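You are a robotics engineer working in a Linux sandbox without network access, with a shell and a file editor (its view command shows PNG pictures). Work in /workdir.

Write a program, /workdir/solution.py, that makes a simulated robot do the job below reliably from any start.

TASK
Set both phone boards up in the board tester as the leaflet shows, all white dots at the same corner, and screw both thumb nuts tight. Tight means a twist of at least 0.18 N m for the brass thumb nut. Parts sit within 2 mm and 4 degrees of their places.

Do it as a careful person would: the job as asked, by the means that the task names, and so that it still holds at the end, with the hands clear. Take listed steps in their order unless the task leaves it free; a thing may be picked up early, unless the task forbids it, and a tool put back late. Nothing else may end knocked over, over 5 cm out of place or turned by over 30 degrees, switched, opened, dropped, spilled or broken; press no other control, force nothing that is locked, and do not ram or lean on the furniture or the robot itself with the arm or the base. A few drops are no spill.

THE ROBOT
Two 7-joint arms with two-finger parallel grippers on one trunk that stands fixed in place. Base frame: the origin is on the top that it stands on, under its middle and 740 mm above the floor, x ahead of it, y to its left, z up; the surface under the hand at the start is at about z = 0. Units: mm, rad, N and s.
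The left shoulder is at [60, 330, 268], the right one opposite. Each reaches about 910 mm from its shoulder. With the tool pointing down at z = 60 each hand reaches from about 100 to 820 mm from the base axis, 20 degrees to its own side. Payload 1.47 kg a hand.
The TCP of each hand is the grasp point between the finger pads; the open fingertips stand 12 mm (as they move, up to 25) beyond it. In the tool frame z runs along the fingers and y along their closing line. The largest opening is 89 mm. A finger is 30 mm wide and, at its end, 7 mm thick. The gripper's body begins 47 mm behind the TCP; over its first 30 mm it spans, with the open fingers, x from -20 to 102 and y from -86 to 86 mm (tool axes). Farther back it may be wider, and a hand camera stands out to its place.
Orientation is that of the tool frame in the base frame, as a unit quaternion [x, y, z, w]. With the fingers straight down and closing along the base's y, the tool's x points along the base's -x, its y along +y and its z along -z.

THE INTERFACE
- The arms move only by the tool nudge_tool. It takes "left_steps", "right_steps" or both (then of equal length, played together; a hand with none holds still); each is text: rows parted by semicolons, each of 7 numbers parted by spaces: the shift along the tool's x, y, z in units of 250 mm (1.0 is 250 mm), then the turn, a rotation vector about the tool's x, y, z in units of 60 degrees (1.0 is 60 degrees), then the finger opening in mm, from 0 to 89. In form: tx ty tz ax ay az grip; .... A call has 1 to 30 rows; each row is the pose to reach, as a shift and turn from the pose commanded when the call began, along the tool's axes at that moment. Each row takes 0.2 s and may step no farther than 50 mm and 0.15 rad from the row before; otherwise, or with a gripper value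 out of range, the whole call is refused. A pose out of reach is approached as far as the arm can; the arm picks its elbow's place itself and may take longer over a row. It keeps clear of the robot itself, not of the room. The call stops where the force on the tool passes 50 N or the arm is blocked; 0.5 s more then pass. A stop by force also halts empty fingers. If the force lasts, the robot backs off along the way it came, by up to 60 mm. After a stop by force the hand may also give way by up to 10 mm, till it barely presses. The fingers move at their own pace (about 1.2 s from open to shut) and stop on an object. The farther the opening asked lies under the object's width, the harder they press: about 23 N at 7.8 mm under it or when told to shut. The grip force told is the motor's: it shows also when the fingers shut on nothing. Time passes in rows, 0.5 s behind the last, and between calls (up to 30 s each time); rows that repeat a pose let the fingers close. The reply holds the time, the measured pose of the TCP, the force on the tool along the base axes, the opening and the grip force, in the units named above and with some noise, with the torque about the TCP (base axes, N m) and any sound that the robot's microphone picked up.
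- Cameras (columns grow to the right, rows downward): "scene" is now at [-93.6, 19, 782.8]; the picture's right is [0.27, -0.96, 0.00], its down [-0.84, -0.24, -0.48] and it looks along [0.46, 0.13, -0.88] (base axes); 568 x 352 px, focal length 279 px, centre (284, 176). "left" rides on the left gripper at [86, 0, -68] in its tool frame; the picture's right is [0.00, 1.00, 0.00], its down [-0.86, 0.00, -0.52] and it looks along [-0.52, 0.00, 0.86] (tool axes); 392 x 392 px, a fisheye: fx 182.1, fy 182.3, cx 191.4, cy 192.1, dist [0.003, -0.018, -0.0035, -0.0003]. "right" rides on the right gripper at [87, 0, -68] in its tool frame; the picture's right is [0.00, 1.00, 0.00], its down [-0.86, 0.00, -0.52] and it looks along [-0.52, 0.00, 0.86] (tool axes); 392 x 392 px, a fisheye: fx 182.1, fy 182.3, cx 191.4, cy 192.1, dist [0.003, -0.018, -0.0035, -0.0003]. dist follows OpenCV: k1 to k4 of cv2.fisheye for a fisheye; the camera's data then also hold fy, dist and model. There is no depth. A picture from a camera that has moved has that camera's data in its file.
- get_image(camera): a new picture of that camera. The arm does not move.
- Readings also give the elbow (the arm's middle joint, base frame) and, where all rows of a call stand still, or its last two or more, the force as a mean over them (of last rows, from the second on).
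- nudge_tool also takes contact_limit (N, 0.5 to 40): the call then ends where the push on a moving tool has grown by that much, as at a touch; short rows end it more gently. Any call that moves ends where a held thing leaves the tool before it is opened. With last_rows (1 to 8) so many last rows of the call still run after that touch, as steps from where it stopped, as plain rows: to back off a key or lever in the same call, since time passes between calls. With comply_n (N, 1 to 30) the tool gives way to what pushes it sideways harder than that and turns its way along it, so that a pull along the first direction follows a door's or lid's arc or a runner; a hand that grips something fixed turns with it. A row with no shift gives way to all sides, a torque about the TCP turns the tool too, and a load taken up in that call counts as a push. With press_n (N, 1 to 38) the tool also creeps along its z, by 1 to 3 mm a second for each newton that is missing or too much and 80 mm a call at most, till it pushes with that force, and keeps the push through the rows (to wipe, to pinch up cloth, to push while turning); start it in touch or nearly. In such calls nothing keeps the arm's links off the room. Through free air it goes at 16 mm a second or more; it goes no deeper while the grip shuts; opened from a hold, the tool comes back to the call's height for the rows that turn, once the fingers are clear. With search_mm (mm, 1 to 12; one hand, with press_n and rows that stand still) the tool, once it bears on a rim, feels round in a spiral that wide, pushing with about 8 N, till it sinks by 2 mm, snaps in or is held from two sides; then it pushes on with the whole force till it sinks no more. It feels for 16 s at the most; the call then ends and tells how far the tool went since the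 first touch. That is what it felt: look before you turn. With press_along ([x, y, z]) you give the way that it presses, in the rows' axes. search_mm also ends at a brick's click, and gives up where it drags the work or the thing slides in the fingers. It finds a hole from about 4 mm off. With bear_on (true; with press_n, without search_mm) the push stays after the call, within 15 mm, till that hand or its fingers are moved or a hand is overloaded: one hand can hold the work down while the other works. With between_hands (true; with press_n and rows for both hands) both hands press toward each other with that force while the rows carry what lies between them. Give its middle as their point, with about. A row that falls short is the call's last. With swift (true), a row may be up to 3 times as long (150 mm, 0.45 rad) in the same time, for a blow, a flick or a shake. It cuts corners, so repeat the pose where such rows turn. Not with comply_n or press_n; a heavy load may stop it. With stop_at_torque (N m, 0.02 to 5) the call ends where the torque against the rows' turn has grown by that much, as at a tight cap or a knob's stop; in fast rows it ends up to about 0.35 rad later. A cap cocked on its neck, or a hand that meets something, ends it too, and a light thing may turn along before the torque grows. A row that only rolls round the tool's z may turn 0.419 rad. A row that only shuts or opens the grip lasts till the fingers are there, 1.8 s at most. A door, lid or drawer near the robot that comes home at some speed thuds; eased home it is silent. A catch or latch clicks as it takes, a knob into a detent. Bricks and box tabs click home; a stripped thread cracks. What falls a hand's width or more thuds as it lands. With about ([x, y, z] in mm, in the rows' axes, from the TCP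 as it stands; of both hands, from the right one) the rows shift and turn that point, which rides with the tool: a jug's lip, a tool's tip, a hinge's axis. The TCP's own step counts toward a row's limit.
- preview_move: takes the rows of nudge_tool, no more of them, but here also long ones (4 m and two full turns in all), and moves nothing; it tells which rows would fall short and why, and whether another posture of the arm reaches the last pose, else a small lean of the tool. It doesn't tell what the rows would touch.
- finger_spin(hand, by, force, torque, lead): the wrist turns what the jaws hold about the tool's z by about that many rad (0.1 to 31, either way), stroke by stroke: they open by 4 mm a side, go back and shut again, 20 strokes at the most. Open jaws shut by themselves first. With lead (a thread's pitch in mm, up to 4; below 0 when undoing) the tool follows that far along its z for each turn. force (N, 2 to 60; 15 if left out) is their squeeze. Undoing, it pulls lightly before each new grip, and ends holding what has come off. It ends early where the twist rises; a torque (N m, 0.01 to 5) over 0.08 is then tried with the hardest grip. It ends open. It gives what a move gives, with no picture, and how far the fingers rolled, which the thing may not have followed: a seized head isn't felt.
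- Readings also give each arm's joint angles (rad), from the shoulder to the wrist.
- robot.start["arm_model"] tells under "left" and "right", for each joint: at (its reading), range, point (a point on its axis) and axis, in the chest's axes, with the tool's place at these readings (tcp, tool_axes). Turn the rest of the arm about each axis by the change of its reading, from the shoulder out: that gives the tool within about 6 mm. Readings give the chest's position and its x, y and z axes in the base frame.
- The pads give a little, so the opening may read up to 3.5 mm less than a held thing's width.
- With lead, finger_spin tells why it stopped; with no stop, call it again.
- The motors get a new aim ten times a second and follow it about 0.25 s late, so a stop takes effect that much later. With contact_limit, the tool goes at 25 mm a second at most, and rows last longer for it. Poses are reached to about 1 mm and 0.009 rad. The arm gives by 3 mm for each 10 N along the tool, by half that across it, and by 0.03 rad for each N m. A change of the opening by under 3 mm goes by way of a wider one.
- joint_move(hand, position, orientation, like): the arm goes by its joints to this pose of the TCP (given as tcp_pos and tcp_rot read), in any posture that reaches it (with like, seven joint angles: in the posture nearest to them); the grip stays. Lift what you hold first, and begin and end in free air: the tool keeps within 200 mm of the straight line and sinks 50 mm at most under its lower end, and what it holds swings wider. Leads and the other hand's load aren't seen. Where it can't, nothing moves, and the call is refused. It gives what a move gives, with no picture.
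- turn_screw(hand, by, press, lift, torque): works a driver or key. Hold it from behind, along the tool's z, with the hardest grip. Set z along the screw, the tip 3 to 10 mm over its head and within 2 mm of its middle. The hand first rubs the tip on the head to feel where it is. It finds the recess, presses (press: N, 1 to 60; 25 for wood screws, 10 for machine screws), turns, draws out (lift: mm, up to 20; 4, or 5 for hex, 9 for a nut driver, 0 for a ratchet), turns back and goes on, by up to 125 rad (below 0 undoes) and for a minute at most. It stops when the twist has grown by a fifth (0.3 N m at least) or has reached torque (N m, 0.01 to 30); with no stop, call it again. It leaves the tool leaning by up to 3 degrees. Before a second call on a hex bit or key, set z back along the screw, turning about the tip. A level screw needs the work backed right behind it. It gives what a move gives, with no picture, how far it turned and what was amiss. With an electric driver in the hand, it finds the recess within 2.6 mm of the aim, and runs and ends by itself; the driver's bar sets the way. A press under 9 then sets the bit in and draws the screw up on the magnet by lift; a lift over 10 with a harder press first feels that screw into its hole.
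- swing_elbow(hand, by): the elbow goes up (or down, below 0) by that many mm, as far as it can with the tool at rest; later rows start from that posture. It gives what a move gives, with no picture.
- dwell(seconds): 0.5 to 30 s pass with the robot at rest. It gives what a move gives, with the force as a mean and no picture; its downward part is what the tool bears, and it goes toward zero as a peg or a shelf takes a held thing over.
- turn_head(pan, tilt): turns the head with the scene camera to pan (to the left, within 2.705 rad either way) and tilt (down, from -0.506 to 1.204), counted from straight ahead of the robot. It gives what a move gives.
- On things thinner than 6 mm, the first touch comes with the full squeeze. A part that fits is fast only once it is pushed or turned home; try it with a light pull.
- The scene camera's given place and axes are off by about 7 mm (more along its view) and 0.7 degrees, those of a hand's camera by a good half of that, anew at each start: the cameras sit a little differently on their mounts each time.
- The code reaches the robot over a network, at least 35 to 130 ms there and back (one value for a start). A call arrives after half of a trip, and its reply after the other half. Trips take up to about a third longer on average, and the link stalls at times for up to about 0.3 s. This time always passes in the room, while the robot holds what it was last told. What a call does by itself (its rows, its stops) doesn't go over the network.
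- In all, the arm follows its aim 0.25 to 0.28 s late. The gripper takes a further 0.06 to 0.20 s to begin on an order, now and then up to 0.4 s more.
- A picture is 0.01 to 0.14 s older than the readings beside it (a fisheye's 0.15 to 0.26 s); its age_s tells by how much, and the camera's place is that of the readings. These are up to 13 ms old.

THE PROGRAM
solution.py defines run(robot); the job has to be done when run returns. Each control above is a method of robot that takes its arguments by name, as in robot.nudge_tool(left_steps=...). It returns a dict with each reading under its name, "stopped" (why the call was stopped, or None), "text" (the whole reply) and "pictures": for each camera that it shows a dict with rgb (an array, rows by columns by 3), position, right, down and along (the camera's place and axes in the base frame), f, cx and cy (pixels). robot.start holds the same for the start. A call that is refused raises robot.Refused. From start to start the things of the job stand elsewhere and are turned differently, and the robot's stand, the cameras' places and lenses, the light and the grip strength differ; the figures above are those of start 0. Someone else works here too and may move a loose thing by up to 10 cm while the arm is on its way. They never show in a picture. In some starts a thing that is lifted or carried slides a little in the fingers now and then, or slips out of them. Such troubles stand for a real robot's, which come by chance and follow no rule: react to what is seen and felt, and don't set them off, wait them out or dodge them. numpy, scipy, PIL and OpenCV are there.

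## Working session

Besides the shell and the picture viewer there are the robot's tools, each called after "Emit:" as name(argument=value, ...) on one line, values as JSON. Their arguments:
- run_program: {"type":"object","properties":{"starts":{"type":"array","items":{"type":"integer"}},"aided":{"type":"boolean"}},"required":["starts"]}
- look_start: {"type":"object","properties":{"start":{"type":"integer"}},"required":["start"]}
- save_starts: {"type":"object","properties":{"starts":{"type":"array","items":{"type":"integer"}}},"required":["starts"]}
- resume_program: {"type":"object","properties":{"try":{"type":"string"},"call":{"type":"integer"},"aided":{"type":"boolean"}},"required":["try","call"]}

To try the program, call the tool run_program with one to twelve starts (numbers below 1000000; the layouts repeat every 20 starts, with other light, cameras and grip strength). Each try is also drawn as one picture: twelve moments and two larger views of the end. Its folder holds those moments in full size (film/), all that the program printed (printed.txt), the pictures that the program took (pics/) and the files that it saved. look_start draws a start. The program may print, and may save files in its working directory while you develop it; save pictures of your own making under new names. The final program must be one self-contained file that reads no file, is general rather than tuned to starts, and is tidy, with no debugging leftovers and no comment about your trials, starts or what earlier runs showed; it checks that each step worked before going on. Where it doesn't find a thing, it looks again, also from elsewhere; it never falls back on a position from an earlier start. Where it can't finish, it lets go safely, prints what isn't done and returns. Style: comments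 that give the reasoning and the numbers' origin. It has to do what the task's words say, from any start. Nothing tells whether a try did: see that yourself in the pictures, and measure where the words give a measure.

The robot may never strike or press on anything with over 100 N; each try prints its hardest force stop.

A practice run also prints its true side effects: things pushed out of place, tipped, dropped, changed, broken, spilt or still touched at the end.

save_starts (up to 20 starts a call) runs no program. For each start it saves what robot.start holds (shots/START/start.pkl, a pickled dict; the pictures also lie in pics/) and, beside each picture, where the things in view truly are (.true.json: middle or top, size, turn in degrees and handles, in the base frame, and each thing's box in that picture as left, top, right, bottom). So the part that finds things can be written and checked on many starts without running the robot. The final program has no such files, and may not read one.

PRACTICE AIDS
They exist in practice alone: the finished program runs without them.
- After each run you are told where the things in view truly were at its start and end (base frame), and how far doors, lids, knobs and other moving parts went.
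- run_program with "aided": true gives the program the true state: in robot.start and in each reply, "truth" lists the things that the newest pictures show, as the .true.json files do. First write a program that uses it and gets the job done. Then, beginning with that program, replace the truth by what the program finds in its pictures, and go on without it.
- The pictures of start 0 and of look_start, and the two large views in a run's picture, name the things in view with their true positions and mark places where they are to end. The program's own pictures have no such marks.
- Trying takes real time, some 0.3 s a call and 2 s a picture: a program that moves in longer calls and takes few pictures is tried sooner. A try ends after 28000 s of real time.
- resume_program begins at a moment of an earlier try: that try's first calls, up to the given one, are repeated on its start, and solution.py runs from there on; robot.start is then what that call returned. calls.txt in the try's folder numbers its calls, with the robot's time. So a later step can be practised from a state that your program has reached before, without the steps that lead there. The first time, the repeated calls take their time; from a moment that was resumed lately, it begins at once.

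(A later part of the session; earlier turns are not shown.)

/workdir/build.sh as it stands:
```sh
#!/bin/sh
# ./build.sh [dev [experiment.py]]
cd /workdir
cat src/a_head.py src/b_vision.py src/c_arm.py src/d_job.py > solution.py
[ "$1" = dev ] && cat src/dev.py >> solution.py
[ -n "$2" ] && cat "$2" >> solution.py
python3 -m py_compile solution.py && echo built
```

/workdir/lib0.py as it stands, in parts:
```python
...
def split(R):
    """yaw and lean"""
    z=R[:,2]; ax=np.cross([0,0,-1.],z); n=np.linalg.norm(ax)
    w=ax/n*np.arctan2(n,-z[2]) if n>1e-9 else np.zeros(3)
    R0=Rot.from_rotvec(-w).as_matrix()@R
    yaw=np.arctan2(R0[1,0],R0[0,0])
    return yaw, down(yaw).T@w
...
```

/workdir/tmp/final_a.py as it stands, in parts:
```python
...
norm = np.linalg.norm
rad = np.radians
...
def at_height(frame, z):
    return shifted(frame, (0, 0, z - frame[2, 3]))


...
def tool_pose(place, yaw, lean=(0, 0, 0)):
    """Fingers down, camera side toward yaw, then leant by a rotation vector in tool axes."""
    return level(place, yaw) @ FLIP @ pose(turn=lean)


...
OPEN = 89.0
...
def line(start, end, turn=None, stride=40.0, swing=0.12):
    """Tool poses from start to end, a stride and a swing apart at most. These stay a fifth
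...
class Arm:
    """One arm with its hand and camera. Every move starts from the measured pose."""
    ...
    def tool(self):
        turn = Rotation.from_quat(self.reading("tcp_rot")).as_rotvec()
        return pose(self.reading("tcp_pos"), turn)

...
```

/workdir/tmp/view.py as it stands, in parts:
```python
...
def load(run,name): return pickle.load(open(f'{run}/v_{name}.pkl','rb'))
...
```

View /workdir/tmp/a.png

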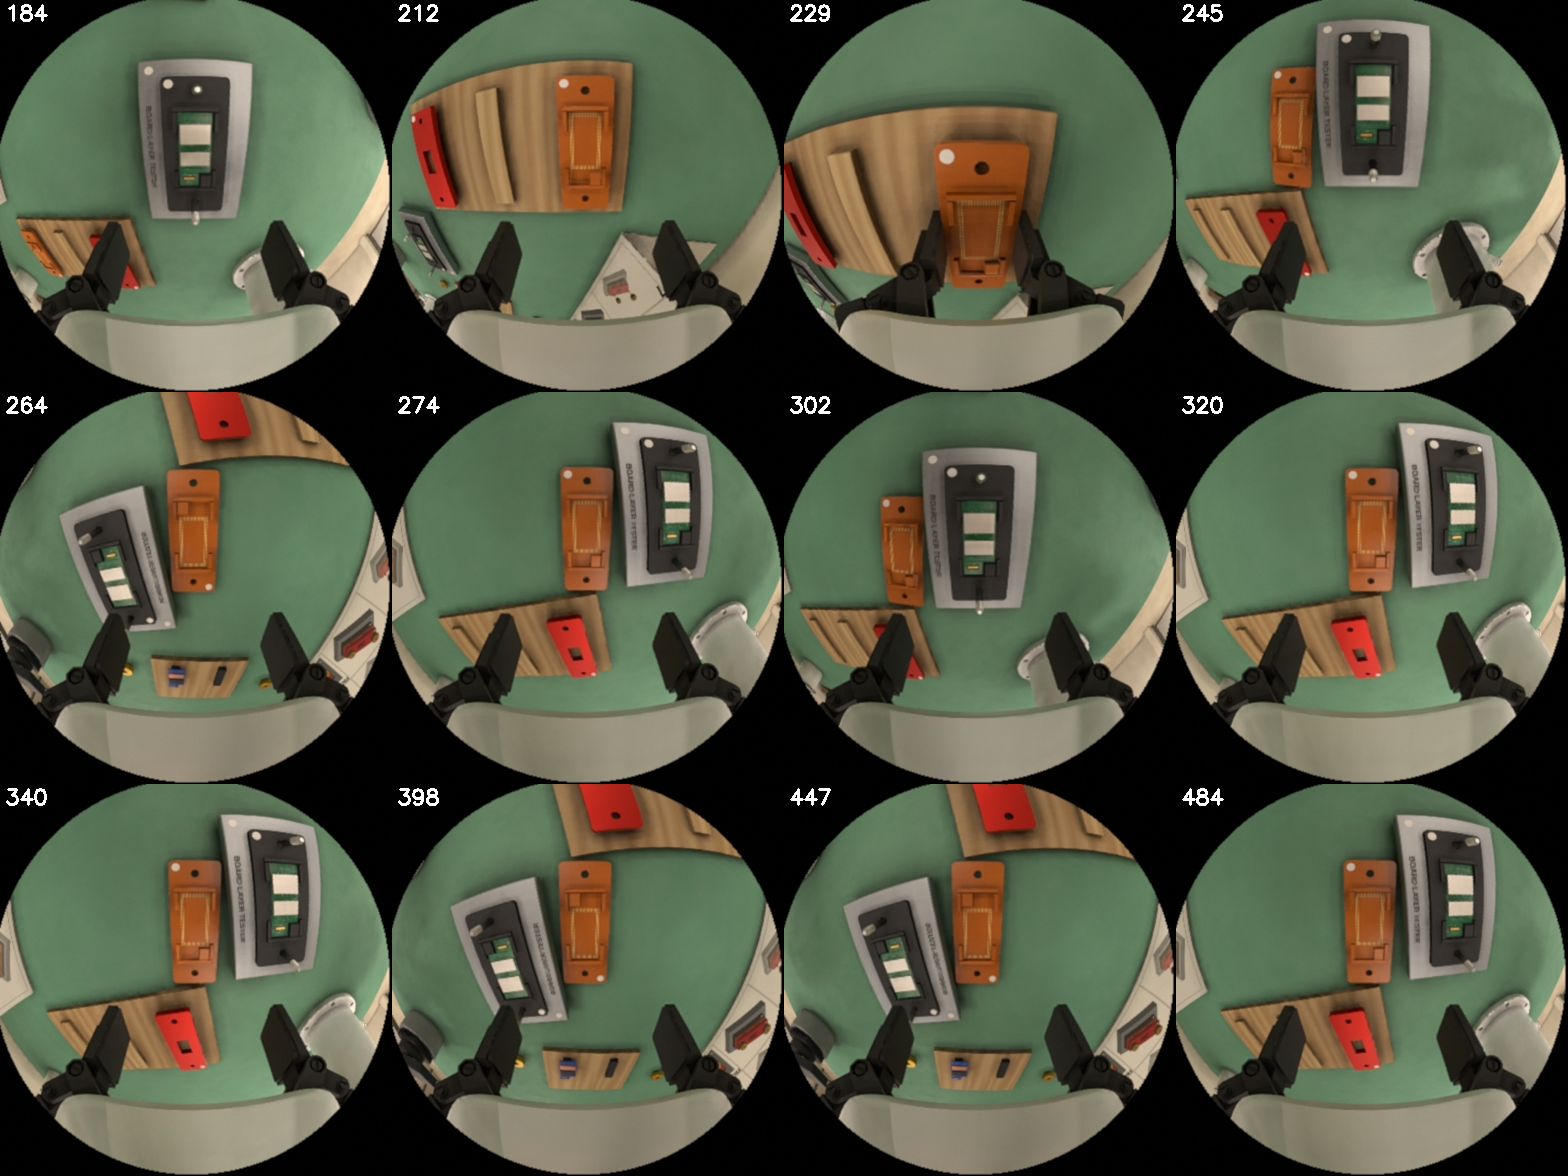

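```bash
cd /workdir && cat > tmp/e32.py <<'EOF'

def experiment(robot):
    s = robot.start
    print(s['text'][:1500])
    arm = Arm.__new__(Arm)
    arm.robot, arm.side, arm.sign, arm.reply, arm.opening = robot, 'left', 1, s, OPEN
    arm.shoulder = np.array([60., 330.])
    for yaw in (-84, 96):
        end = tool_pose((300, 206, 100), rad(yaw))
        up = at_height(end, arm.tool[2, 3])
        rows = line(arm.tool, up, stride=150, swing=0.6) + line(up, end, stride=150, swing=0.6)
        print(yaw, robot.r.preview_move(**arm.rows(rows))['text'][:600])
    rep = robot.get_image(camera='left')
    print([(t['name'], t['centre'], t['yaw']) for t in rep.get('truth', [])])
EOF
./build.sh dev tmp/e32.py
```

```text
built
```

Emit:
resume_program(try="033_start119", call=493, aided=true)

```text
start 119: the program ran to its end; ended at 375 s after 3 calls; force stops 0; side effects: none; picture: runs/034_start119/film.png
truly, at the start (base frame, mm): tester base middle [231.0, 166.0, 29.0], turned 104.0 degrees; locating plate middle [378.0, 378.0, 22.0], turned -72.0 degrees; signal board middle [368.0, -15.0, 19.0], turned -88.0 degrees; pin plate middle [459.0, 404.0, 22.0], turned -72.0 degrees; logic board middle [296.0, -17.0, 19.0], turned -88.0 degrees; pressure plate middle [297.0, 352.0, 21.0], turned -72.0 degrees; brass thumb nut middle [211.0, -17.0, 8.0], turned 64.0 degrees; brass thumb nut middle [472.0, -57.0, 8.0], turned -155.0 degrees; board rest middle [333.0, -44.0, 9.0], turned -88.0 degrees; board tester leaflet middle [645.0, 107.0, 133.0], turned -87.0 degrees; plate rest middle [378.0, 378.0, 9.0], turned -72.0 degrees; insulating tape middle [660.0, -350.0, 10.0], turned -90.0 degrees; enamel mug middle [650.0, 650.0, 40.0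], turned 60.0 degrees
truly, at the end (base frame, mm): tester base middle [231.0, 166.0, 29.0], turned 104.0 degrees; locating plate middle [231.0, 167.0, 25.0], turned 104.0 degrees; signal board middle [231.0, 167.0, 28.0], turned 104.0 degrees; pin plate middle [300.0, 206.0, 5.0], turned 96.0 degrees; logic board middle [296.0, -17.0, 19.0], turned -88.0 degrees; pressure plate middle [297.0, 352.0, 21.0], turned -72.0 degrees; brass thumb nut middle [211.0, -17.0, 8.0], turned 64.0 degrees; brass thumb nut middle [472.0, -57.0, 8.0], turned -155.0 degrees; plate rest middle [378.0, 378.0, 9.0], turned -72.0 degrees
                                                                                                  .                                                                                                                                                                                                                                                                                                                                                                                                               .                                                                                                                                                                                                                                                                                                                                                                                                               .                                                                                                                                                                                                                                                                                                                                                                                                               .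                                                                                                                                                                                                                                                                                                                                                                                                               .                                                                                                                                                                                                                                                                                                                                                                                                               .                                                                                                                                                                                                                                                                                                                                                                                                               .
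```

Emit:
save_starts(starts=[119])

```text
shots/119: start.pkl, pics/000_scene.true.json, pics/000_right.true.json, pics/000_left.true.json
```

```bash
cd /workdir && d=$(ls -d runs/034* | head -1); echo $d; grep -v "^ *\.\? *$" $d/printed.txt | cut -c1-700 | head -40; python3 - <<'EOF'
import pickle,glob
for f in sorted(glob.glob('/workdir/shots/*/start.pkl'), key=lambda f:int(f.split('/')[-2])):
    s=pickle.load(open(f,'rb')); print(f.split('/')[-2], s['left_joint angles'], s['left_elbow'], s['left_tcp_pos'])
print([ (j['range']) for j in s['arm_model']['left']['joints']] if 'joints' in s['arm_model']['left'] else s['arm_model']['left'])
EOF
```

```text
runs/034_start119
t: 374.4
left_tcp_pos: [299.7, 479.7, 320.0]
left_tcp_rot: [0.708, -0.707, 0.003, 0.0]
left_wrist_force: [1.1, 0.3, -0.4]
left_wrist_torque: [0.02, 0.0, 0.02]
left_finger_gap: 88.8
left_finger_force: 0.1
left_joint angles: [-2.272, -1.44, 0.693, 2.246, 0.834, 2.114, 3.063]
left_elbow: [270.4, 136.3, 347.1]
right_tcp_pos: [299.6, -480.2, 320.0]
right_tcp_rot: [0.706, 0.708, 0.001, 0.002]
right_wrist_force: [0.4, -0.5, -0.4]
right_wrist_torque: [-0.01, 0.02, 0.0]
right_finger_gap: 88.8
right_finger_force: 0.0
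right_joint angles: [0.077, -0.773, -0.429, 2.353, -0.295, 1.511, -1.796]
right_elbow: [-106.8, -364.7, 512.4]
chest position: [-0.0, 0.0, 268.0]
chest axes: [[1.0, 0.0, 0.0], [0.0, 1.0, 0.0], [0.0, 0.0, 1.0]]
head pan, tilt: [0.382, 1.044]
-84 left hand would fall short: row 2, 3, 4 (row 2: the arm would meet the robot's body; short by 98.0 mm and 0.035 rad; another posture of the arm reaches the last pose)
96 left hand would fall short: row 7, 8 (row 7: the arm would meet the robot's body; short by 23.0 mm and 0.0 rad; another posture of the arm reaches the last pose)
[('tester base', [231.0, 166.0, 29.0], 104.0), ('locating plate', [231.0, 167.0, 25.0], 104.0), ('signal board', [231.0, 167.0, 28.0], 104.0), ('pin plate', [300.0, 206.0, 5.0], 96.0), ('logic board', [296.0, -17.0, 19.0], -88.0), ('pressure plate', [297.0, 352.0, 21.0], -72.0), ('brass thumb nut', [211.0, -17.0, 8.0], 64.0), ('brass thumb nut', [472.0, -57.0, 8.0], -155.0), ('plate rest', [378.0, 378.0, 9.0], -72.0)]
   0.0 END real 204 s, calls 1, looks 0
                                                                                                                                                                                                                                                                                                                                                                                                               .                                                                                                                                                                                                                                                                                                            
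0 [1.052, -0.363, -0.382, 2.15, -0.136, 1.332, -2.416] [48.0, 388.3, 558.8] [374.4, 114.8, 306.1]
1 [0.759, -0.297, -0.115, 2.011, -0.033, 1.424, -2.489] [38.4, 359.8, 564.8] [378.1, 101.5, 343.6]
2 [0.66, -0.335, -0.278, 2.278, -0.098, 1.189, -2.709] [31.7, 372.3, 559.8] [417.2, 200.5, 258.3]
3 [1.065, -0.396, -0.4, 2.169, -0.155, 1.342, -2.414] [46.3, 401.8, 555.5] [371.2, 124.5, 307.2]
4 [-0.995, -0.328, 0.867, 2.152, 0.267, 1.216, 2.892] [59.5, 256.2, 556.4] [475.4, 340.2, 261.6]
5 [1.075, -0.524, -0.419, 2.145, -0.206, 1.485, -2.416] [33.5, 430.5, 547.2] [356.1, 162.6, 345.1]
6 [-0.883, -0.176, 0.625, 2.012, 0.106, 1.274, 2.845] [76.0, 304.2, 563.1] [487.6, 420.1, 290.8]
7 [1.061, -0.367, -0.38, 2.079, -0.136, 1.407, -2.416] [47.6, 388.9, 559.6] [373.8, 116.3, 332.1]
8 [1.073, -0.492, -0.421, 2.19, -0.197, 1.408, -2.412] [30.6, 425.3, 550.8] [361.1, 151.7, 321.9]
9 [1.077, -0.518, -0.422, 2.175, -0.206, 1.45, -2.412] [36.0, 431.3, 544.7] [357.4, 159.6, 333.4]
10 [1.073, -0.475, -0.414, 2.149, -0.187, 1.435, -2.416] [34.4, 420.1, 552.0] [362.9, 147.6, 332.9]
11 [1.159, -0.49, -1.025, 2.19, -0.436, 1.253, -2.805] [55.7, 450.6, 539.9] [465.8, 343.1, 252.2]
12 [0.93, -0.489, -0.314, 2.164, -0.147, 1.447, -2.471] [17.4, 413.9, 552.5] [357.8, 159.4, 337.2]
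13 [0.693, -0.209, -0.019, 2.093, -0.003, 1.258, -2.464] [53.6, 336.0, 564.7] [385.3, 70.4, 287.3]
14 [0.672, -0.337, -0.267, 2.126, -0.089, 1.342, -2.702] [27.9, 368.4, 559.2] [419.5, 195.3, 311.9]
15 [1.452, -0.623, -0.883, 2.211, -0.478, 1.381, -2.372] [86.0, 477.9, 525.1] [413.8, 207.3, 281.6]
16 [1.333, -0.693, -0.756, 2.15, -0.454, 1.538, -2.421] [59.6, 492.9, 517.7] [396.2, 239.1, 329.6]
17 [0.693, -0.237, -0.241, 2.1, -0.059, 1.274, -2.665] [55.0, 353.1, 565.6] [434.1, 161.0, 291.4]
18 [1.04, -0.36, -0.374, 2.173, -0.134, 1.307, -2.419] [45.5, 388.2, 558.9] [374.4, 114.7, 297.6]
19 [-1.072, -0.414, 0.883, 2.197, 0.335, 1.234, 2.796] [52.5, 232.8, 551.1] [460.9, 353.5, 258.8]
57 [1.073, -0.473, -0.41, 2.128, -0.185, 1.456, -2.416] [36.7, 420.1, 550.9] [362.3, 148.1, 340.1]
119 [-0.515, -0.281, -0.401, 2.182, -0.115, 1.222, 2.279] [19.0, 332.7, 562.7] [288.6, 658.8, 271.0]
{'at': [-0.5147, -0.2803, -0.40212, 2.18184, -0.11537, 1.22103, 2.27853], 'range': [[-3.05433, 3.05433], [-2.02458, 2.05949], [-3.05433, 3.05433], [-0.05236, 3.15905], [-3.05433, 3.05433], [-1.65806, 3.10669], [-3.05433, 3.05433]], 'point': [[60.0, 330.0, 0.0], [60.0, 330.0, 0.0], [-10.5, 290.1, 281.6], [19.8, 330.8, 295.0], [239.3, 601.1, 249.8], [239.3, 601.1, 249.8], [288.7, 658.9, 152.8]], 'axis': [[0.0, 0.0, -1.0], [-0.4923, 0.8704, 0.0], [0.2408, 0.1362, -0.961], [-0.7804, 0.6158, -0.1083], [-0.6108, -0.7137, 0.3429], [-0.7598, 0.6502, -0.0001], [0.0001, 0.0003, 1.0]], 'slides': [False, False, False, False, False, False, False], 'tcp': [288.7, 658.8, 3.0], 'tool_axes': [[-1.0, 0.0, 0.0001], [0.0, 1.0, -0.0003], [-0.0001, -0.0003, -1.0]]}
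```

```bash
cd /workdir && cat tmp/e40.py | head -40; sed -n '200,217p' runs/033_start119/calls.txt; python3 - <<'EOF'
import pickle,numpy as np
from scipy.spatial.transform import Rotation as R
from scipy.optimize import least_squares
s=pickle.load(open('/workdir/shots/57/start.pkl','rb'))
for side,sg in (('left',1),('right',-1)):
    m=s['arm_model'][side]
    def fk(q):
        T=np.eye(4)
        for a,p,d in zip(m['axis'],m['point'],np.array(q)-m['at']):
            M=np.eye(4); M[:3,:3]=R.from_rotvec(np.array(a)/np.linalg.norm(a)*d).as_matrix(); M[:3,3]=p-M[:3,:3]@p; T=T@M
        E=np.eye(4); E[:3,:3]=np.array(m['tool_axes']).T; E[:3,3]=m['tcp']
        return T@E
    yaw=-np.pi/2*sg
    want=R.from_rotvec([0,0,yaw]).as_matrix()@R.from_rotvec([np.pi,0,0]).as_matrix()
    def f(q):
        T=fk(q); return np.r_[T[:3,3]-[300,480*sg,320-268],300*R.from_matrix(T[:3,:3]@want.T).as_rotvec(),100*q[2]]
    r=least_squares(f,[-0.5,-0.6,0,2.3,0,1.4,-2.1]); print(side,r.x.round(2),r.cost)
EOF
```

```text
def experiment(robot):
    job = Job(robot); job.locate_leaflet()
    arm = job.arm = job.arms[0]; job.arms[1].park()
    arm.grip(26)
    def prev(z):
        t = robot.r.preview_move(**arm.rows(line(arm.tool, at_height(arm.tool, z), stride=5)))['text']
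        return t[:200].replace('\n', ' ')
    for via in ((470, -78), (300, 300)):
      for twist in (1.3, 0.6, 0, -0.6, -1.3, 2.0):
        try:
            arm.lift_elbow()
            arm.travel(tool_pose((*via, 100), -1.0))
            p = pose((199, 212, 100))
            T = tool_pose((199, 212, 100), arm.bearing(p) + twist)
            log('via', via, 'twist', twist, 'route to 65:', bool(arm.route(at_height(T, 65))))
            arm.travel(T)
            log('   joints', arm.reading('joint angles'), 'elbow', arm.reading('elbow'), prev(50))
            if via[0] > 400:
                r = arm.play(line(arm.tool, at_height(T, 60), stride=5), contact_limit=4)
                log('   descent', r, tdesc(arm.tool), arm.reading('joint angles'), [l for l in arm.reply['text'].split('\n') if not l.startswith(('chest', 'head', 'right_', 'left_'))])
                arm.rise()
                for by in (120, 120):
                    arm.reply = robot.swing_elbow(hand='left', by=by)
                    log('   after swing', prev(50))
        except Setback as e:
            pass
200 212.1 s nudge_tool
201 212.2 s get_image
202 213.8 s nudge_tool
203 213.9 s preview_move
204 218.4 s nudge_tool
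205 221.2 s nudge_tool
206 222.4 s nudge_tool
207 224.0 s nudge_tool
208 225.0 s swing_elbow
209 225.1 s preview_move
210 225.1 s preview_move
211 225.2 s preview_move
212 225.3 s preview_move
213 225.3 s preview_move
214 227.6 s nudge_tool
215 228.3 s nudge_tool
216 228.4 s get_image
217 229.5 s swing_elbow
left [-0.56 -0.68  0.    2.36 -0.    1.45 -2.13] 6.832128112173711e-26
right [-0.56 -0.68 -0.    2.36  0.    1.45 -2.13] 2.3797174808260882e-26
```

```bash
cd /workdir; wc -l src/*.py; cat build.sh; ls runs | tail -20
```

```text
  253 src/a_head.py
  420 src/b_vision.py
  242 src/c_arm.py
  923 src/d_job.py
  125 src/dev.py
 1963 total
#!/bin/sh
# ./build.sh [dev [experiment.py]]
cd /workdir
cat src/a_head.py src/b_vision.py src/c_arm.py src/d_job.py > solution.py
[ "$1" = dev ] && cat src/dev.py >> solution.py
[ -n "$2" ] && cat "$2" >> solution.py
python3 -m py_compile solution.py && echo built
029_start67
030_start68
030_start69
030_start70
030_start71
030_start72
031_start73
031_start74
031_start75
031_start76
031_start78
032_start53
032_start55
032_start79
033_start100
033_start101
033_start102
033_start103
033_start119
034_start119
```

```bash
cd /workdir; cat src/a_head.py; cat src/c_arm.py
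```

```text
"""Set both phone boards up in the board tester and screw its two thumb nuts tight.

The leaflet's order is: black locating plate, green signal board, orange pin plate, blue
logic board, red pressure plate, two brass nuts. All white dots lie at one corner and the
boards' narrow tabs point away from it.

Things are found by colour in the hand cameras' pictures and then measured by fitting their
edges. Each part is looked at again just before it is taken, in the hand just before it is
set down, and in its place afterwards; a part that is not where it belongs is taken again.
What has slipped out of the fingers is searched for; a nut that has tipped over is stood up,
and a part that has landed upside down is turned over by passing it to the other hand.

Units are mm, rad and N. A pose is a 4 x 4 matrix in the base frame.
"""
from dataclasses import dataclass

import cv2
import numpy as np
from scipy.ndimage import gaussian_filter1d, map_coordinates
from scipy.optimize import least_squares
from scipy.spatial.transform import Rotation

UP = np.array([0.0, 0.0, 1.0])
inv = np.linalg.inv
norm = np.linalg.norm
rad = np.radians


class Setback(Exception):
    """A step did not work out; a fresh look and another attempt may mend it."""


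class Missing(Exception):
    """A thing was not found within reach, although the whole bench was searched."""


class Unfinished(Exception):
    """The job cannot go on."""


# ---------------------------------------------------------------------------- geometry

def wrap(angle):
    return (angle + np.pi) % (2 * np.pi) - np.pi


def pose(place=(0, 0, 0), turn=(0, 0, 0)):
    """The pose with this position and rotation vector."""
    result = np.eye(4)
    result[:3, :3] = Rotation.from_rotvec(np.array(turn, float)).as_matrix()
    result[:3, 3] = place
    return result


def level(place, yaw):
    return pose(place, (0, 0, yaw))


def shifted(frame, by):
    return pose(by) @ frame


def at_height(frame, z):
    return shifted(frame, (0, 0, z - frame[2, 3]))


def apply(frame, points):
    return np.asarray(points, float) @ frame[:3, :3].T + frame[:3, 3]


def turn_of(frame):
    return Rotation.from_matrix(frame[:3, :3]).as_rotvec()


def yaw_of(frame):
    return np.arctan2(frame[1, 0], frame[0, 0])


def tilt_of(frame):
    return np.arccos(np.clip(frame[2, 2], -1, 1))


def apart(a, b):
    """The horizontal distance of two poses."""
    return norm(a[:2, 3] - b[:2, 3])


def close(a, b, distance, angle):
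    step = inv(a) @ b
    return norm(step[:3, 3]) < distance and norm(turn_of(step)) < angle


def turn_between(a, b):
    """The shortest rotation vector that takes unit vector a to b."""
    axis = np.cross(a, b)
    if norm(axis) < 1e-9:
        return np.zeros(3) if a @ b > 0 else np.array([np.pi, 0, 0])
    return axis / norm(axis) * np.arctan2(norm(axis), a @ b)


FLIP = pose(turn=(np.pi, 0, 0))


def tool_pose(place, yaw, lean=(0, 0, 0)):
    """Fingers down, camera side toward yaw, then leant by a rotation vector in tool axes."""
    return level(place, yaw) @ FLIP @ pose(turn=lean)


def yaw_and_lean(tool):
    lean = turn_between(-UP, tool[:3, 2])
    upright = pose(turn=-lean) @ tool
    return yaw_of(upright), upright[:3, :3].T @ lean


# ---------------------------------------------------------------------------- the things
# A part's frame lies in the middle of its underside, z up, with the white dot toward
# (-x, -y). The sizes were measured in calibrated close-ups and by touch.

def box(x0, x1, y0, y1):
    return np.array([(x0, y0), (x1, y0), (x1, y1), (x0, y1)], float)


def disc(x, y, radius, count=16):
    angle = np.arange(count) * 2 * np.pi / count
    return np.c_[x + radius * np.cos(angle), y + radius * np.sin(angle)]


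def edge_points(polygon, top, depth, spacing, inset=0.0):
    """Rows of (x, y, z, outward normal x, y, depth of the side face below that edge)."""
    rows = []
    for a, b in zip(polygon, np.roll(polygon, -1, axis=0)):
        length = norm(b - a)
        way = (b - a) / length
        count = max(1, round((length - 2 * inset) / spacing))
        for s in inset + (np.arange(count) + 0.5) / count * (length - 2 * inset):
            rows.append([*(a + way * s), top, way[1], -way[0], depth])
    return np.array(rows)


def ring_points(x, y, radius, top, depth=0.0, count=10):
    normals = disc(0, 0, 1, count)
    return np.c_[normals * radius + (x, y), np.full(count, top), normals, np.full(count, depth)]


@dataclass(eq=False)
class Shape:
    name: str
    colour: str
    outline: np.ndarray     # counter-clockwise
    top: float              # height of the main upper face
    edges: np.ndarray       # see edge_points
    patches: list           # (colour, polygon) painted over the main colour
    seat: float = 0.0       # height of the underside in the finished stack
    dot: tuple = None

    @property
    def width(self):
        return np.ptp(self.outline[:, 1])

    @property
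    def length(self):
        return np.ptp(self.outline[:, 0])


POST_X = 48.0
POST_TOP = 58.0
THREAD_TOP = 52.0
BASE_TOP = 20.0
DOT_RADIUS = 3.5


def plate(name, colour, width, top, seat, patches=()):
    outline = box(-60, 60, -width / 2, width / 2)
    dot = (-54.2, 6 - width / 2)
    edges = [edge_points(outline, top, top, 3.5, inset=4), ring_points(*dot, DOT_RADIUS, top),
             ring_points(POST_X, 0, 3.4, top), ring_points(-POST_X, 0, 3.4, top)]
    edges += [edge_points(polygon, top, 0, 3.5, inset=1) for _, polygon in patches]
    return Shape(name, colour, outline, top, np.vstack(edges), list(patches), seat, dot)


def board(name, colour, seat, chips):
    """A 1.2 mm board with chips 1.5 high. These end only 1 mm from its long sides, where
    the two edges would blur into one, so those stretches are left out."""
    outline = np.array([(-31, -13), (31, -13), (31, 3), (19, 3), (19, 13), (-31, 13)], float)
    rim, edges, patches = edge_points(outline, 1.2, 1.2, 1.5, inset=1), [], []
    for chip_colour, x0, x1 in chips:
        rim = rim[(rim[:, 0] < x0 - 1.5) | (rim[:, 0] > x1 + 1.5)]
        patches.append((chip_colour, box(x0, x1, -12, 12)))
        points = edge_points(patches[-1][1], 2.7, 1.5, 2, inset=1.5)
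        edges.append(points[np.abs(points[:, 3]) > 0.5])
    return Shape(name, colour, outline, 1.2, np.vstack([rim, *edges]), patches, seat)


def underside(shape, colour, height):
    """The same part lying upside down, on its chips or on its pocket's walls."""
    outline = shape.outline[::-1] * (1, -1)
    windows = [patch for patch in shape.patches if patch[0] is None]
    edges = [edge_points(outline, height, shape.top, shape.width / 14, inset=shape.width / 12)]
    edges += [edge_points(polygon, height, 0, 3.5, inset=1) for _, polygon in windows]
    edges += [ring_points(x, 0, 3.4, height) for x in (-POST_X, POST_X) if shape.dot]
    return Shape(shape.name, colour, outline, height, np.vstack(edges), windows)


# The base's rounded rim shows as an edge 1 mm under its top.
BASE = Shape("tester base", "grey", box(-75, 75, -45, 45), BASE_TOP,
             np.vstack([edge_points(box(-74.85, 74.85, -44.85, 44.85), 19, 19, 4, inset=2),
                        ring_points(-66.8, -36.2, DOT_RADIUS, BASE_TOP)]),
             [(None, box(-64, 64, -30, 30))], dot=(-66.8, -36.2))
LOCATING = plate("locating plate", "black", 52, 6.0, 20.0)
SIGNAL = board("signal board", "green", 26.0, [("grey", -22, -6.1), ("grey", 0.1, 12)])
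PIN = plate("pin plate", "orange", 44, 6.0, 29.0)
LOGIC = board("logic board", "blue", 35.0, [("copper", -20, -8.1), ("black", -3, 11)])
PRESSURE = plate("pressure plate", "red", 40, 8.0, 38.0, [(None, box(-14, 14, -7, 7))])
STACK = [LOCATING, SIGNAL, PIN, LOGIC, PRESSURE]
BOARDS = [SIGNAL, LOGIC]
CHIP_TOP = 2.7
WALL = 3.0      # the height of the walls round a board's pocket
UNDERSIDE = {shape: underside(shape, colour, height) for shape, colour, height in (
    (LOCATING, "black", 9.0), (SIGNAL, "bare green", CHIP_TOP), (PIN, "orange", 9.0),
    (LOGIC, "blue", CHIP_TOP), (PRESSURE, "red", 8.0))}

# The nut is a knurled head on a narrower hub. Its top face ends 0.6 mm short of the knurl.
NUT_RADIUS, NUT_HEIGHT, HUB_RADIUS, HUB_HEIGHT, BORE_RADIUS = 13.0, 15.0, 8.0, 6.0, 3.1
HEAD_HEIGHT, HEAD_MIDDLE = NUT_HEIGHT - HUB_HEIGHT, (HUB_HEIGHT + NUT_HEIGHT) / 2
NUT = Shape("thumb nut", "brass", disc(0, 0, NUT_RADIUS), NUT_HEIGHT,
            np.vstack([ring_points(0, 0, NUT_RADIUS - 0.6, NUT_HEIGHT, HEAD_HEIGHT, 40),
                       ring_points(0, 0, BORE_RADIUS, NUT_HEIGHT, count=12)]),
            [(None, disc(0, 0, 4))], seat=46.0)
NUT_ON_HEAD = Shape(NUT.name, NUT.colour, NUT.outline, NUT_HEIGHT,
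                    np.vstack([ring_points(0, 0, NUT_RADIUS - 0.6, HEAD_HEIGHT, HEAD_HEIGHT, 30),
                               ring_points(0, 0, HUB_RADIUS - 0.4, NUT_HEIGHT, HUB_HEIGHT, 30),
                               ring_points(0, 0, BORE_RADIUS, NUT_HEIGHT, count=12)]), NUT.patches)

# The leaflet is a sheet 420 wide that leans back by 1 in 2 up to a height of 265.
LEAFLET_HALF, LEAFLET_SLOPE, LEAFLET_TOP = 210.0, 0.5, 265.0


def fingertip(opening):
    """How far the fingertips stand beyond the TCP. They swing on 55 mm links; the formula
    fits touches on the table at openings from 15 to 89 within 0.3 mm."""
    return 25.5 - 55 + np.sqrt(55 ** 2 - (opening / 2 - 8.5) ** 2)


def finger_corners(opening, side):
    """Corners, in the tool frame, of a hull round one finger and its links."""
    tip, pad = fingertip(opening), opening / 2
    section = [(pad, tip), (pad + 8, tip), (pad + 14, tip - 35), (pad + 42, -47), (pad, -47)]
    return np.array([(x, side * y, z) for x in (-15, 15) for y, z in section])


# Corners of the gripper's body with its camera.
BODY = np.array([(x, y, z) for x in (-38, 38) for y in (-65, 65) for z in (-47, -250)]
                + [(102, y, z) for y in (-25, 25) for z in (-47, -95)], float)

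# ---------------------------------------------------------------------------- moving

OPEN = 89.0
HOVER = 100.0   # with the TCP this high, fingertips and load pass 10 mm over the posts
TOUCH = 4.0     # N; well over the force reading's noise, and harmless to a bare board
THREAD_PITCH = 1.0      # of the M6 posts
TIGHT = 0.3             # N m; the 0.18 asked for, with a wide margin
ENOUGH = 0.22           # N m; a weak grip (17 N) slips on the knurl at about 0.25


def line(start, end, turn=None, stride=40.0, swing=0.12):
    """Tool poses from start to end, a stride and a swing apart at most. These stay a fifth
    under a row's limits. The yaw changes by turn, or else the short way round."""
    (yaw, lean), (end_yaw, end_lean) = yaw_and_lean(start), yaw_and_lean(end)
    turn = wrap(end_yaw - yaw) if turn is None else turn
    shift = end[:3, 3] - start[:3, 3]
    count = int(max(norm(shift) / stride, np.hypot(turn, norm(end_lean - lean)) / swing)) + 1
    return [tool_pose(start[:3, 3] + shift * s, yaw + turn * s, lean + (end_lean - lean) * s)
            for s in np.arange(1, count + 1) / count]


class Arm:
    """One arm with its hand and camera. Every move starts from the measured pose."""

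    def __init__(self, robot, side):
        self.robot, self.side = robot, side
        self.sign = 1 if side == "left" else -1
        self.shoulder = np.array([60.0, 330.0 * self.sign])
        self.reply = robot.start
        self.opening = OPEN
        self.mount = inv(self.tool) @ camera_pose(robot.start["pictures"][side])
        self.correction = np.eye(4)
        self.calibrated = False
        self.leaflet = None
        self.barred = []        # poses that it could not get down to
        self.stalled = False    # whether it has fallen short since it last made way

    def reading(self, name):
        return self.reply[f"{self.side}_{name}"]

    @property
    def tool(self):
        turn = Rotation.from_quat(self.reading("tcp_rot")).as_rotvec()
        return pose(self.reading("tcp_pos"), turn)

    @property
    def gap(self):
        return self.reading("finger_gap")

    def view(self, picture):
        return View(picture, self.mount, self.correction, self.gap)

    def look(self):
        self.play([self.tool])      # a picture is up to 0.26 s old: let the arm come to rest
        return self.view(self.robot.get_image(camera=self.side)["pictures"][self.side])

    def rows(self, poses):
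        """The poses as rows, their rotation vectors running on past half a circle."""
        rows, turn = [], np.zeros(3)
        for item in poses:
            step = inv(self.tool) @ item
            short = turn_of(step)
            around = short * (1 - 2 * np.pi / (norm(short) + 1e-9))
            turn = around if norm(turn) > 2 and short @ turn < 0 else short
            values = (*step[:3, 3] / 250, *turn / rad(60), self.opening)
            rows.append(" ".join(f"{value:.6f}" for value in values))
        return {f"{self.side}_steps": ";".join(rows)}

    def play(self, poses, **options):
        """Run through the poses; returns why the robot stopped early, or None. Twenty rows
        a call keep each call's turn under half a circle."""
        for first in range(0, len(poses), 20):
            batch = poses[first:first + 20]
            self.reply = self.robot.nudge_tool(**self.rows(batch), **options)
            if self.reply["stopped"]:
                return self.reply["stopped"]
            if not close(self.tool, batch[-1], 9, 0.028):
                self.stalled = True
                return "it fell short"
        return None

    def move(self, poses):
        reason = self.play(poses)
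        if reason:
            raise Setback(f"the {self.side} arm stopped: {reason}")

    def grip(self, opening):
        self.opening = float(np.clip(opening, 0, OPEN))
        self.play([self.tool])

    def holds(self, width):
        """The pads give, so the opening may read up to 3.5 mm under the thing's width."""
        return -4.5 < self.gap - width < 2.5 and self.reading("finger_force") > 5

    def rise(self, z=HOVER):
        """Straight up. A call also ends where something leaves the fingers, so it is repeated."""
        for _ in range(3):
            if self.tool[2, 3] < z - 3:
                self.play(line(self.tool, at_height(self.tool, z), stride=15.0))
        if self.tool[2, 3] < z - 10:
            raise Setback(f"the {self.side} hand does not come up")

    def feel(self, end, limit=TOUCH):
        """Creep to a pose and tell whether something was touched. At 1.5 mm a row the stop's
        delay of 0.25 s adds 2 mm, which the arm's give turns into 6 N."""
        return bool(self.play(line(self.tool, end, stride=1.5), contact_limit=limit))

    def steer(self, end):
        """One step toward a pose. The joints stick and then jump by almost a millimetre, so
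        it takes out only part of the sideways miss, and none of a small one."""
        shift = end[:3, 3] - self.tool[:3, 3]
        turn = turn_of(end @ inv(self.tool))
        shift[:2] *= 0.6 if norm(shift[:2]) > 0.3 else 0
        turn *= 0.6 * (np.abs(turn) > 0.004)
        aim = pose(self.tool[:3, 3] + shift, turn) @ pose(turn=turn_of(self.tool))
        return self.play(line(self.tool, aim, stride=2.0), contact_limit=2 * TOUCH)

    def reaches(self, poses):
        return "every row is in reach" in self.robot.preview_move(**self.rows(poses))["text"]

    def move_joints(self, end, like):
        """Go to a pose in the posture nearest to these joint angles. The tool may sink by
        50 mm on the way."""
        self.reply = self.robot.joint_move(
            hand=self.side, position=end[:3, 3].tolist(), like=like,
            orientation=Rotation.from_rotvec(turn_of(end)).as_quat().tolist())

    def make_way(self, end):
        """Make sure that the arm can get down to a pose. Near its own foot it folds up and
        the elbow has to swing out sideways; to the inner side (third joint over 0) it meets
        the trunk, and only a move by the joints brings it across. The preview may miss that."""
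        here, angles = self.tool, list(self.reading("joint angles"))
        inward = norm(here[:2, 3] - self.shoulder) < 260 and angles[2] > 0
        if inward and (self.stalled or not self.reaches(line(here, end, stride=20))):
            self.stalled = False
            angles[2] = angles[4] = -1.0
            self.rise(here[2, 3] + 50)
            self.move_joints(self.tool, angles)
            self.move(line(self.tool, here, stride=15))
        if not self.reaches(line(self.tool, end, stride=20)):
            self.barred.append(end)
            raise Setback(f"the {self.side} arm cannot get down there")

    def approach(self, end, over=0.0, fall=9.0):
        """Come down till so far over a pose, or till something is met; the last steps are of
        3 mm, since joints that keep moving one way jump least."""
        self.make_way(end)
        end = shifted(end, over * UP)
        if not self.play(line(self.tool, shifted(end, fall * UP), stride=5.0), contact_limit=TOUCH):
            for height in np.arange(fall - 3, -1, -3):
                if self.steer(shifted(end, height * UP)):
                    break

    def settle(self, end, within):
        """Get within so many mm of a pose, as far as a few more steps can."""
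        for _ in range(6):
            if close(self.tool, end, within, 0.012) or self.steer(end):
                break

    def press(self, search=0):
        """Press down lightly, for 2 s or till feeling round so many mm has found a hole."""
        rows = self.rows([self.tool] * (2 if search else 10))
        down = (self.tool[:3, :3].T @ -UP).tolist()
        self.reply = self.robot.nudge_tool(**rows, press_n=8, press_along=down,
                                           **({"search_mm": search} if search else {}))

    def spin(self, by, torque):
        """Turn the nut between the fingers, for a minute at most, and tell whether the twist
        rose to this torque."""
        self.reply = self.robot.finger_spin(hand=self.side, by=by, torque=torque,
                                            lead=THREAD_PITCH * np.sign(by))
        self.opening = self.gap
        return "rose to the torque" in self.reply["text"]

    def clearance(self, tool, opening=OPEN):
        """The room between the hand and the leaflet, which is too light to be felt."""
        hand = np.vstack([BODY, finger_corners(opening, 1), finger_corners(opening, -1)])
        x, y, z = apply(inv(self.leaflet) @ tool, hand).T
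        in_front = (LEAFLET_SLOPE * z - x).min() / np.hypot(1, LEAFLET_SLOPE)
        # Its ends are found less well than its foot: 30 mm are added there.
        return max(in_front, y.min() - LEAFLET_HALF - 30, -y.max() - LEAFLET_HALF - 30,
                   z.min() - LEAFLET_TOP)

    def lift_elbow(self):
        """The elbow sinks as the wrist is turned to and fro, from 560 till near 370 the
        shoulder is at the end of its range; it does not come up again by itself."""
        if self.reading("elbow")[2] < 440 and abs(self.twist(self.tool)) < 2:
            self.reply = self.robot.swing_elbow(hand=self.side, by=120)

    def bearing(self, tool):
        return np.arctan2(*(tool[:2, 3] - self.shoulder)[::-1])

    def twist(self, tool):
        """About what the last joint reads at this pose; it ends at 175 degrees either way."""
        return wrap(yaw_and_lean(tool)[0] - self.bearing(tool))

    def route(self, end):
        """Up, across and down to a pose, high enough to clear the leaflet and turning the way
        that the wrist allows. Returns the legs as (from, to, turn), or None if out of reach."""
        start = self.tool
        short = wrap(yaw_and_lean(end)[0] - yaw_and_lean(start)[0])
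        wrist = (self.sign * self.reading("joint angles")[6]
                 - wrap(self.bearing(end) - self.bearing(start)))
        for turn in sorted((short, short - 2 * np.pi * np.sign(short)),
                           key=lambda turn: abs(wrist + turn)):
            if abs(wrist + turn) > rad(240):    # more than the elbow could make up for
                continue
            for z in np.arange(HOVER, 330, 20):
                up, over = (at_height(item, max(z, item[2, 3])) for item in (start, end))
                if all(self.clearance(item) > 20 for item in line(up, over, turn)):
                    break
            legs = [(start, up, None), (up, over, turn), (over, end, None)]
            if self.reaches([item for leg in legs for item in line(*leg, stride=150, swing=0.6)]):
                return legs
        return None

    def travel(self, end):
        legs = self.route(end)
        if legs is None:
            raise Setback(f"the {self.side} arm cannot get there")
        self.move([item for leg in legs for item in line(*leg, stride=30)])

    @property
    def wound(self):
        """Passing through a straight shoulder or wrist can leave the third or the fifth joint
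        half a turn round, and much of the bench is then out of reach."""
        return np.abs(self.reading("joint angles"))[[2, 4]].max() > 2.2

    def park(self):
        """Go out of the other arm's way, and unwind there, well over the leaflet's top."""
        rest = tool_pose((300, 480 * self.sign, LEAFLET_TOP + 55), -np.pi / 2 * self.sign)
        if apart(self.tool, rest) > 30:
            if self.route(rest):
                self.travel(rest)
            else:
                self.rise(rest[2, 3])
                self.play(line(self.tool, rest))
        if self.wound or apart(self.tool, rest) > 30:
            self.move_joints(rest, self.robot.start[f"{self.side}_joint angles"])
            if self.wound or apart(self.tool, rest) > 30:
                raise Setback(f"the {self.side} arm does not get out of the way")
```

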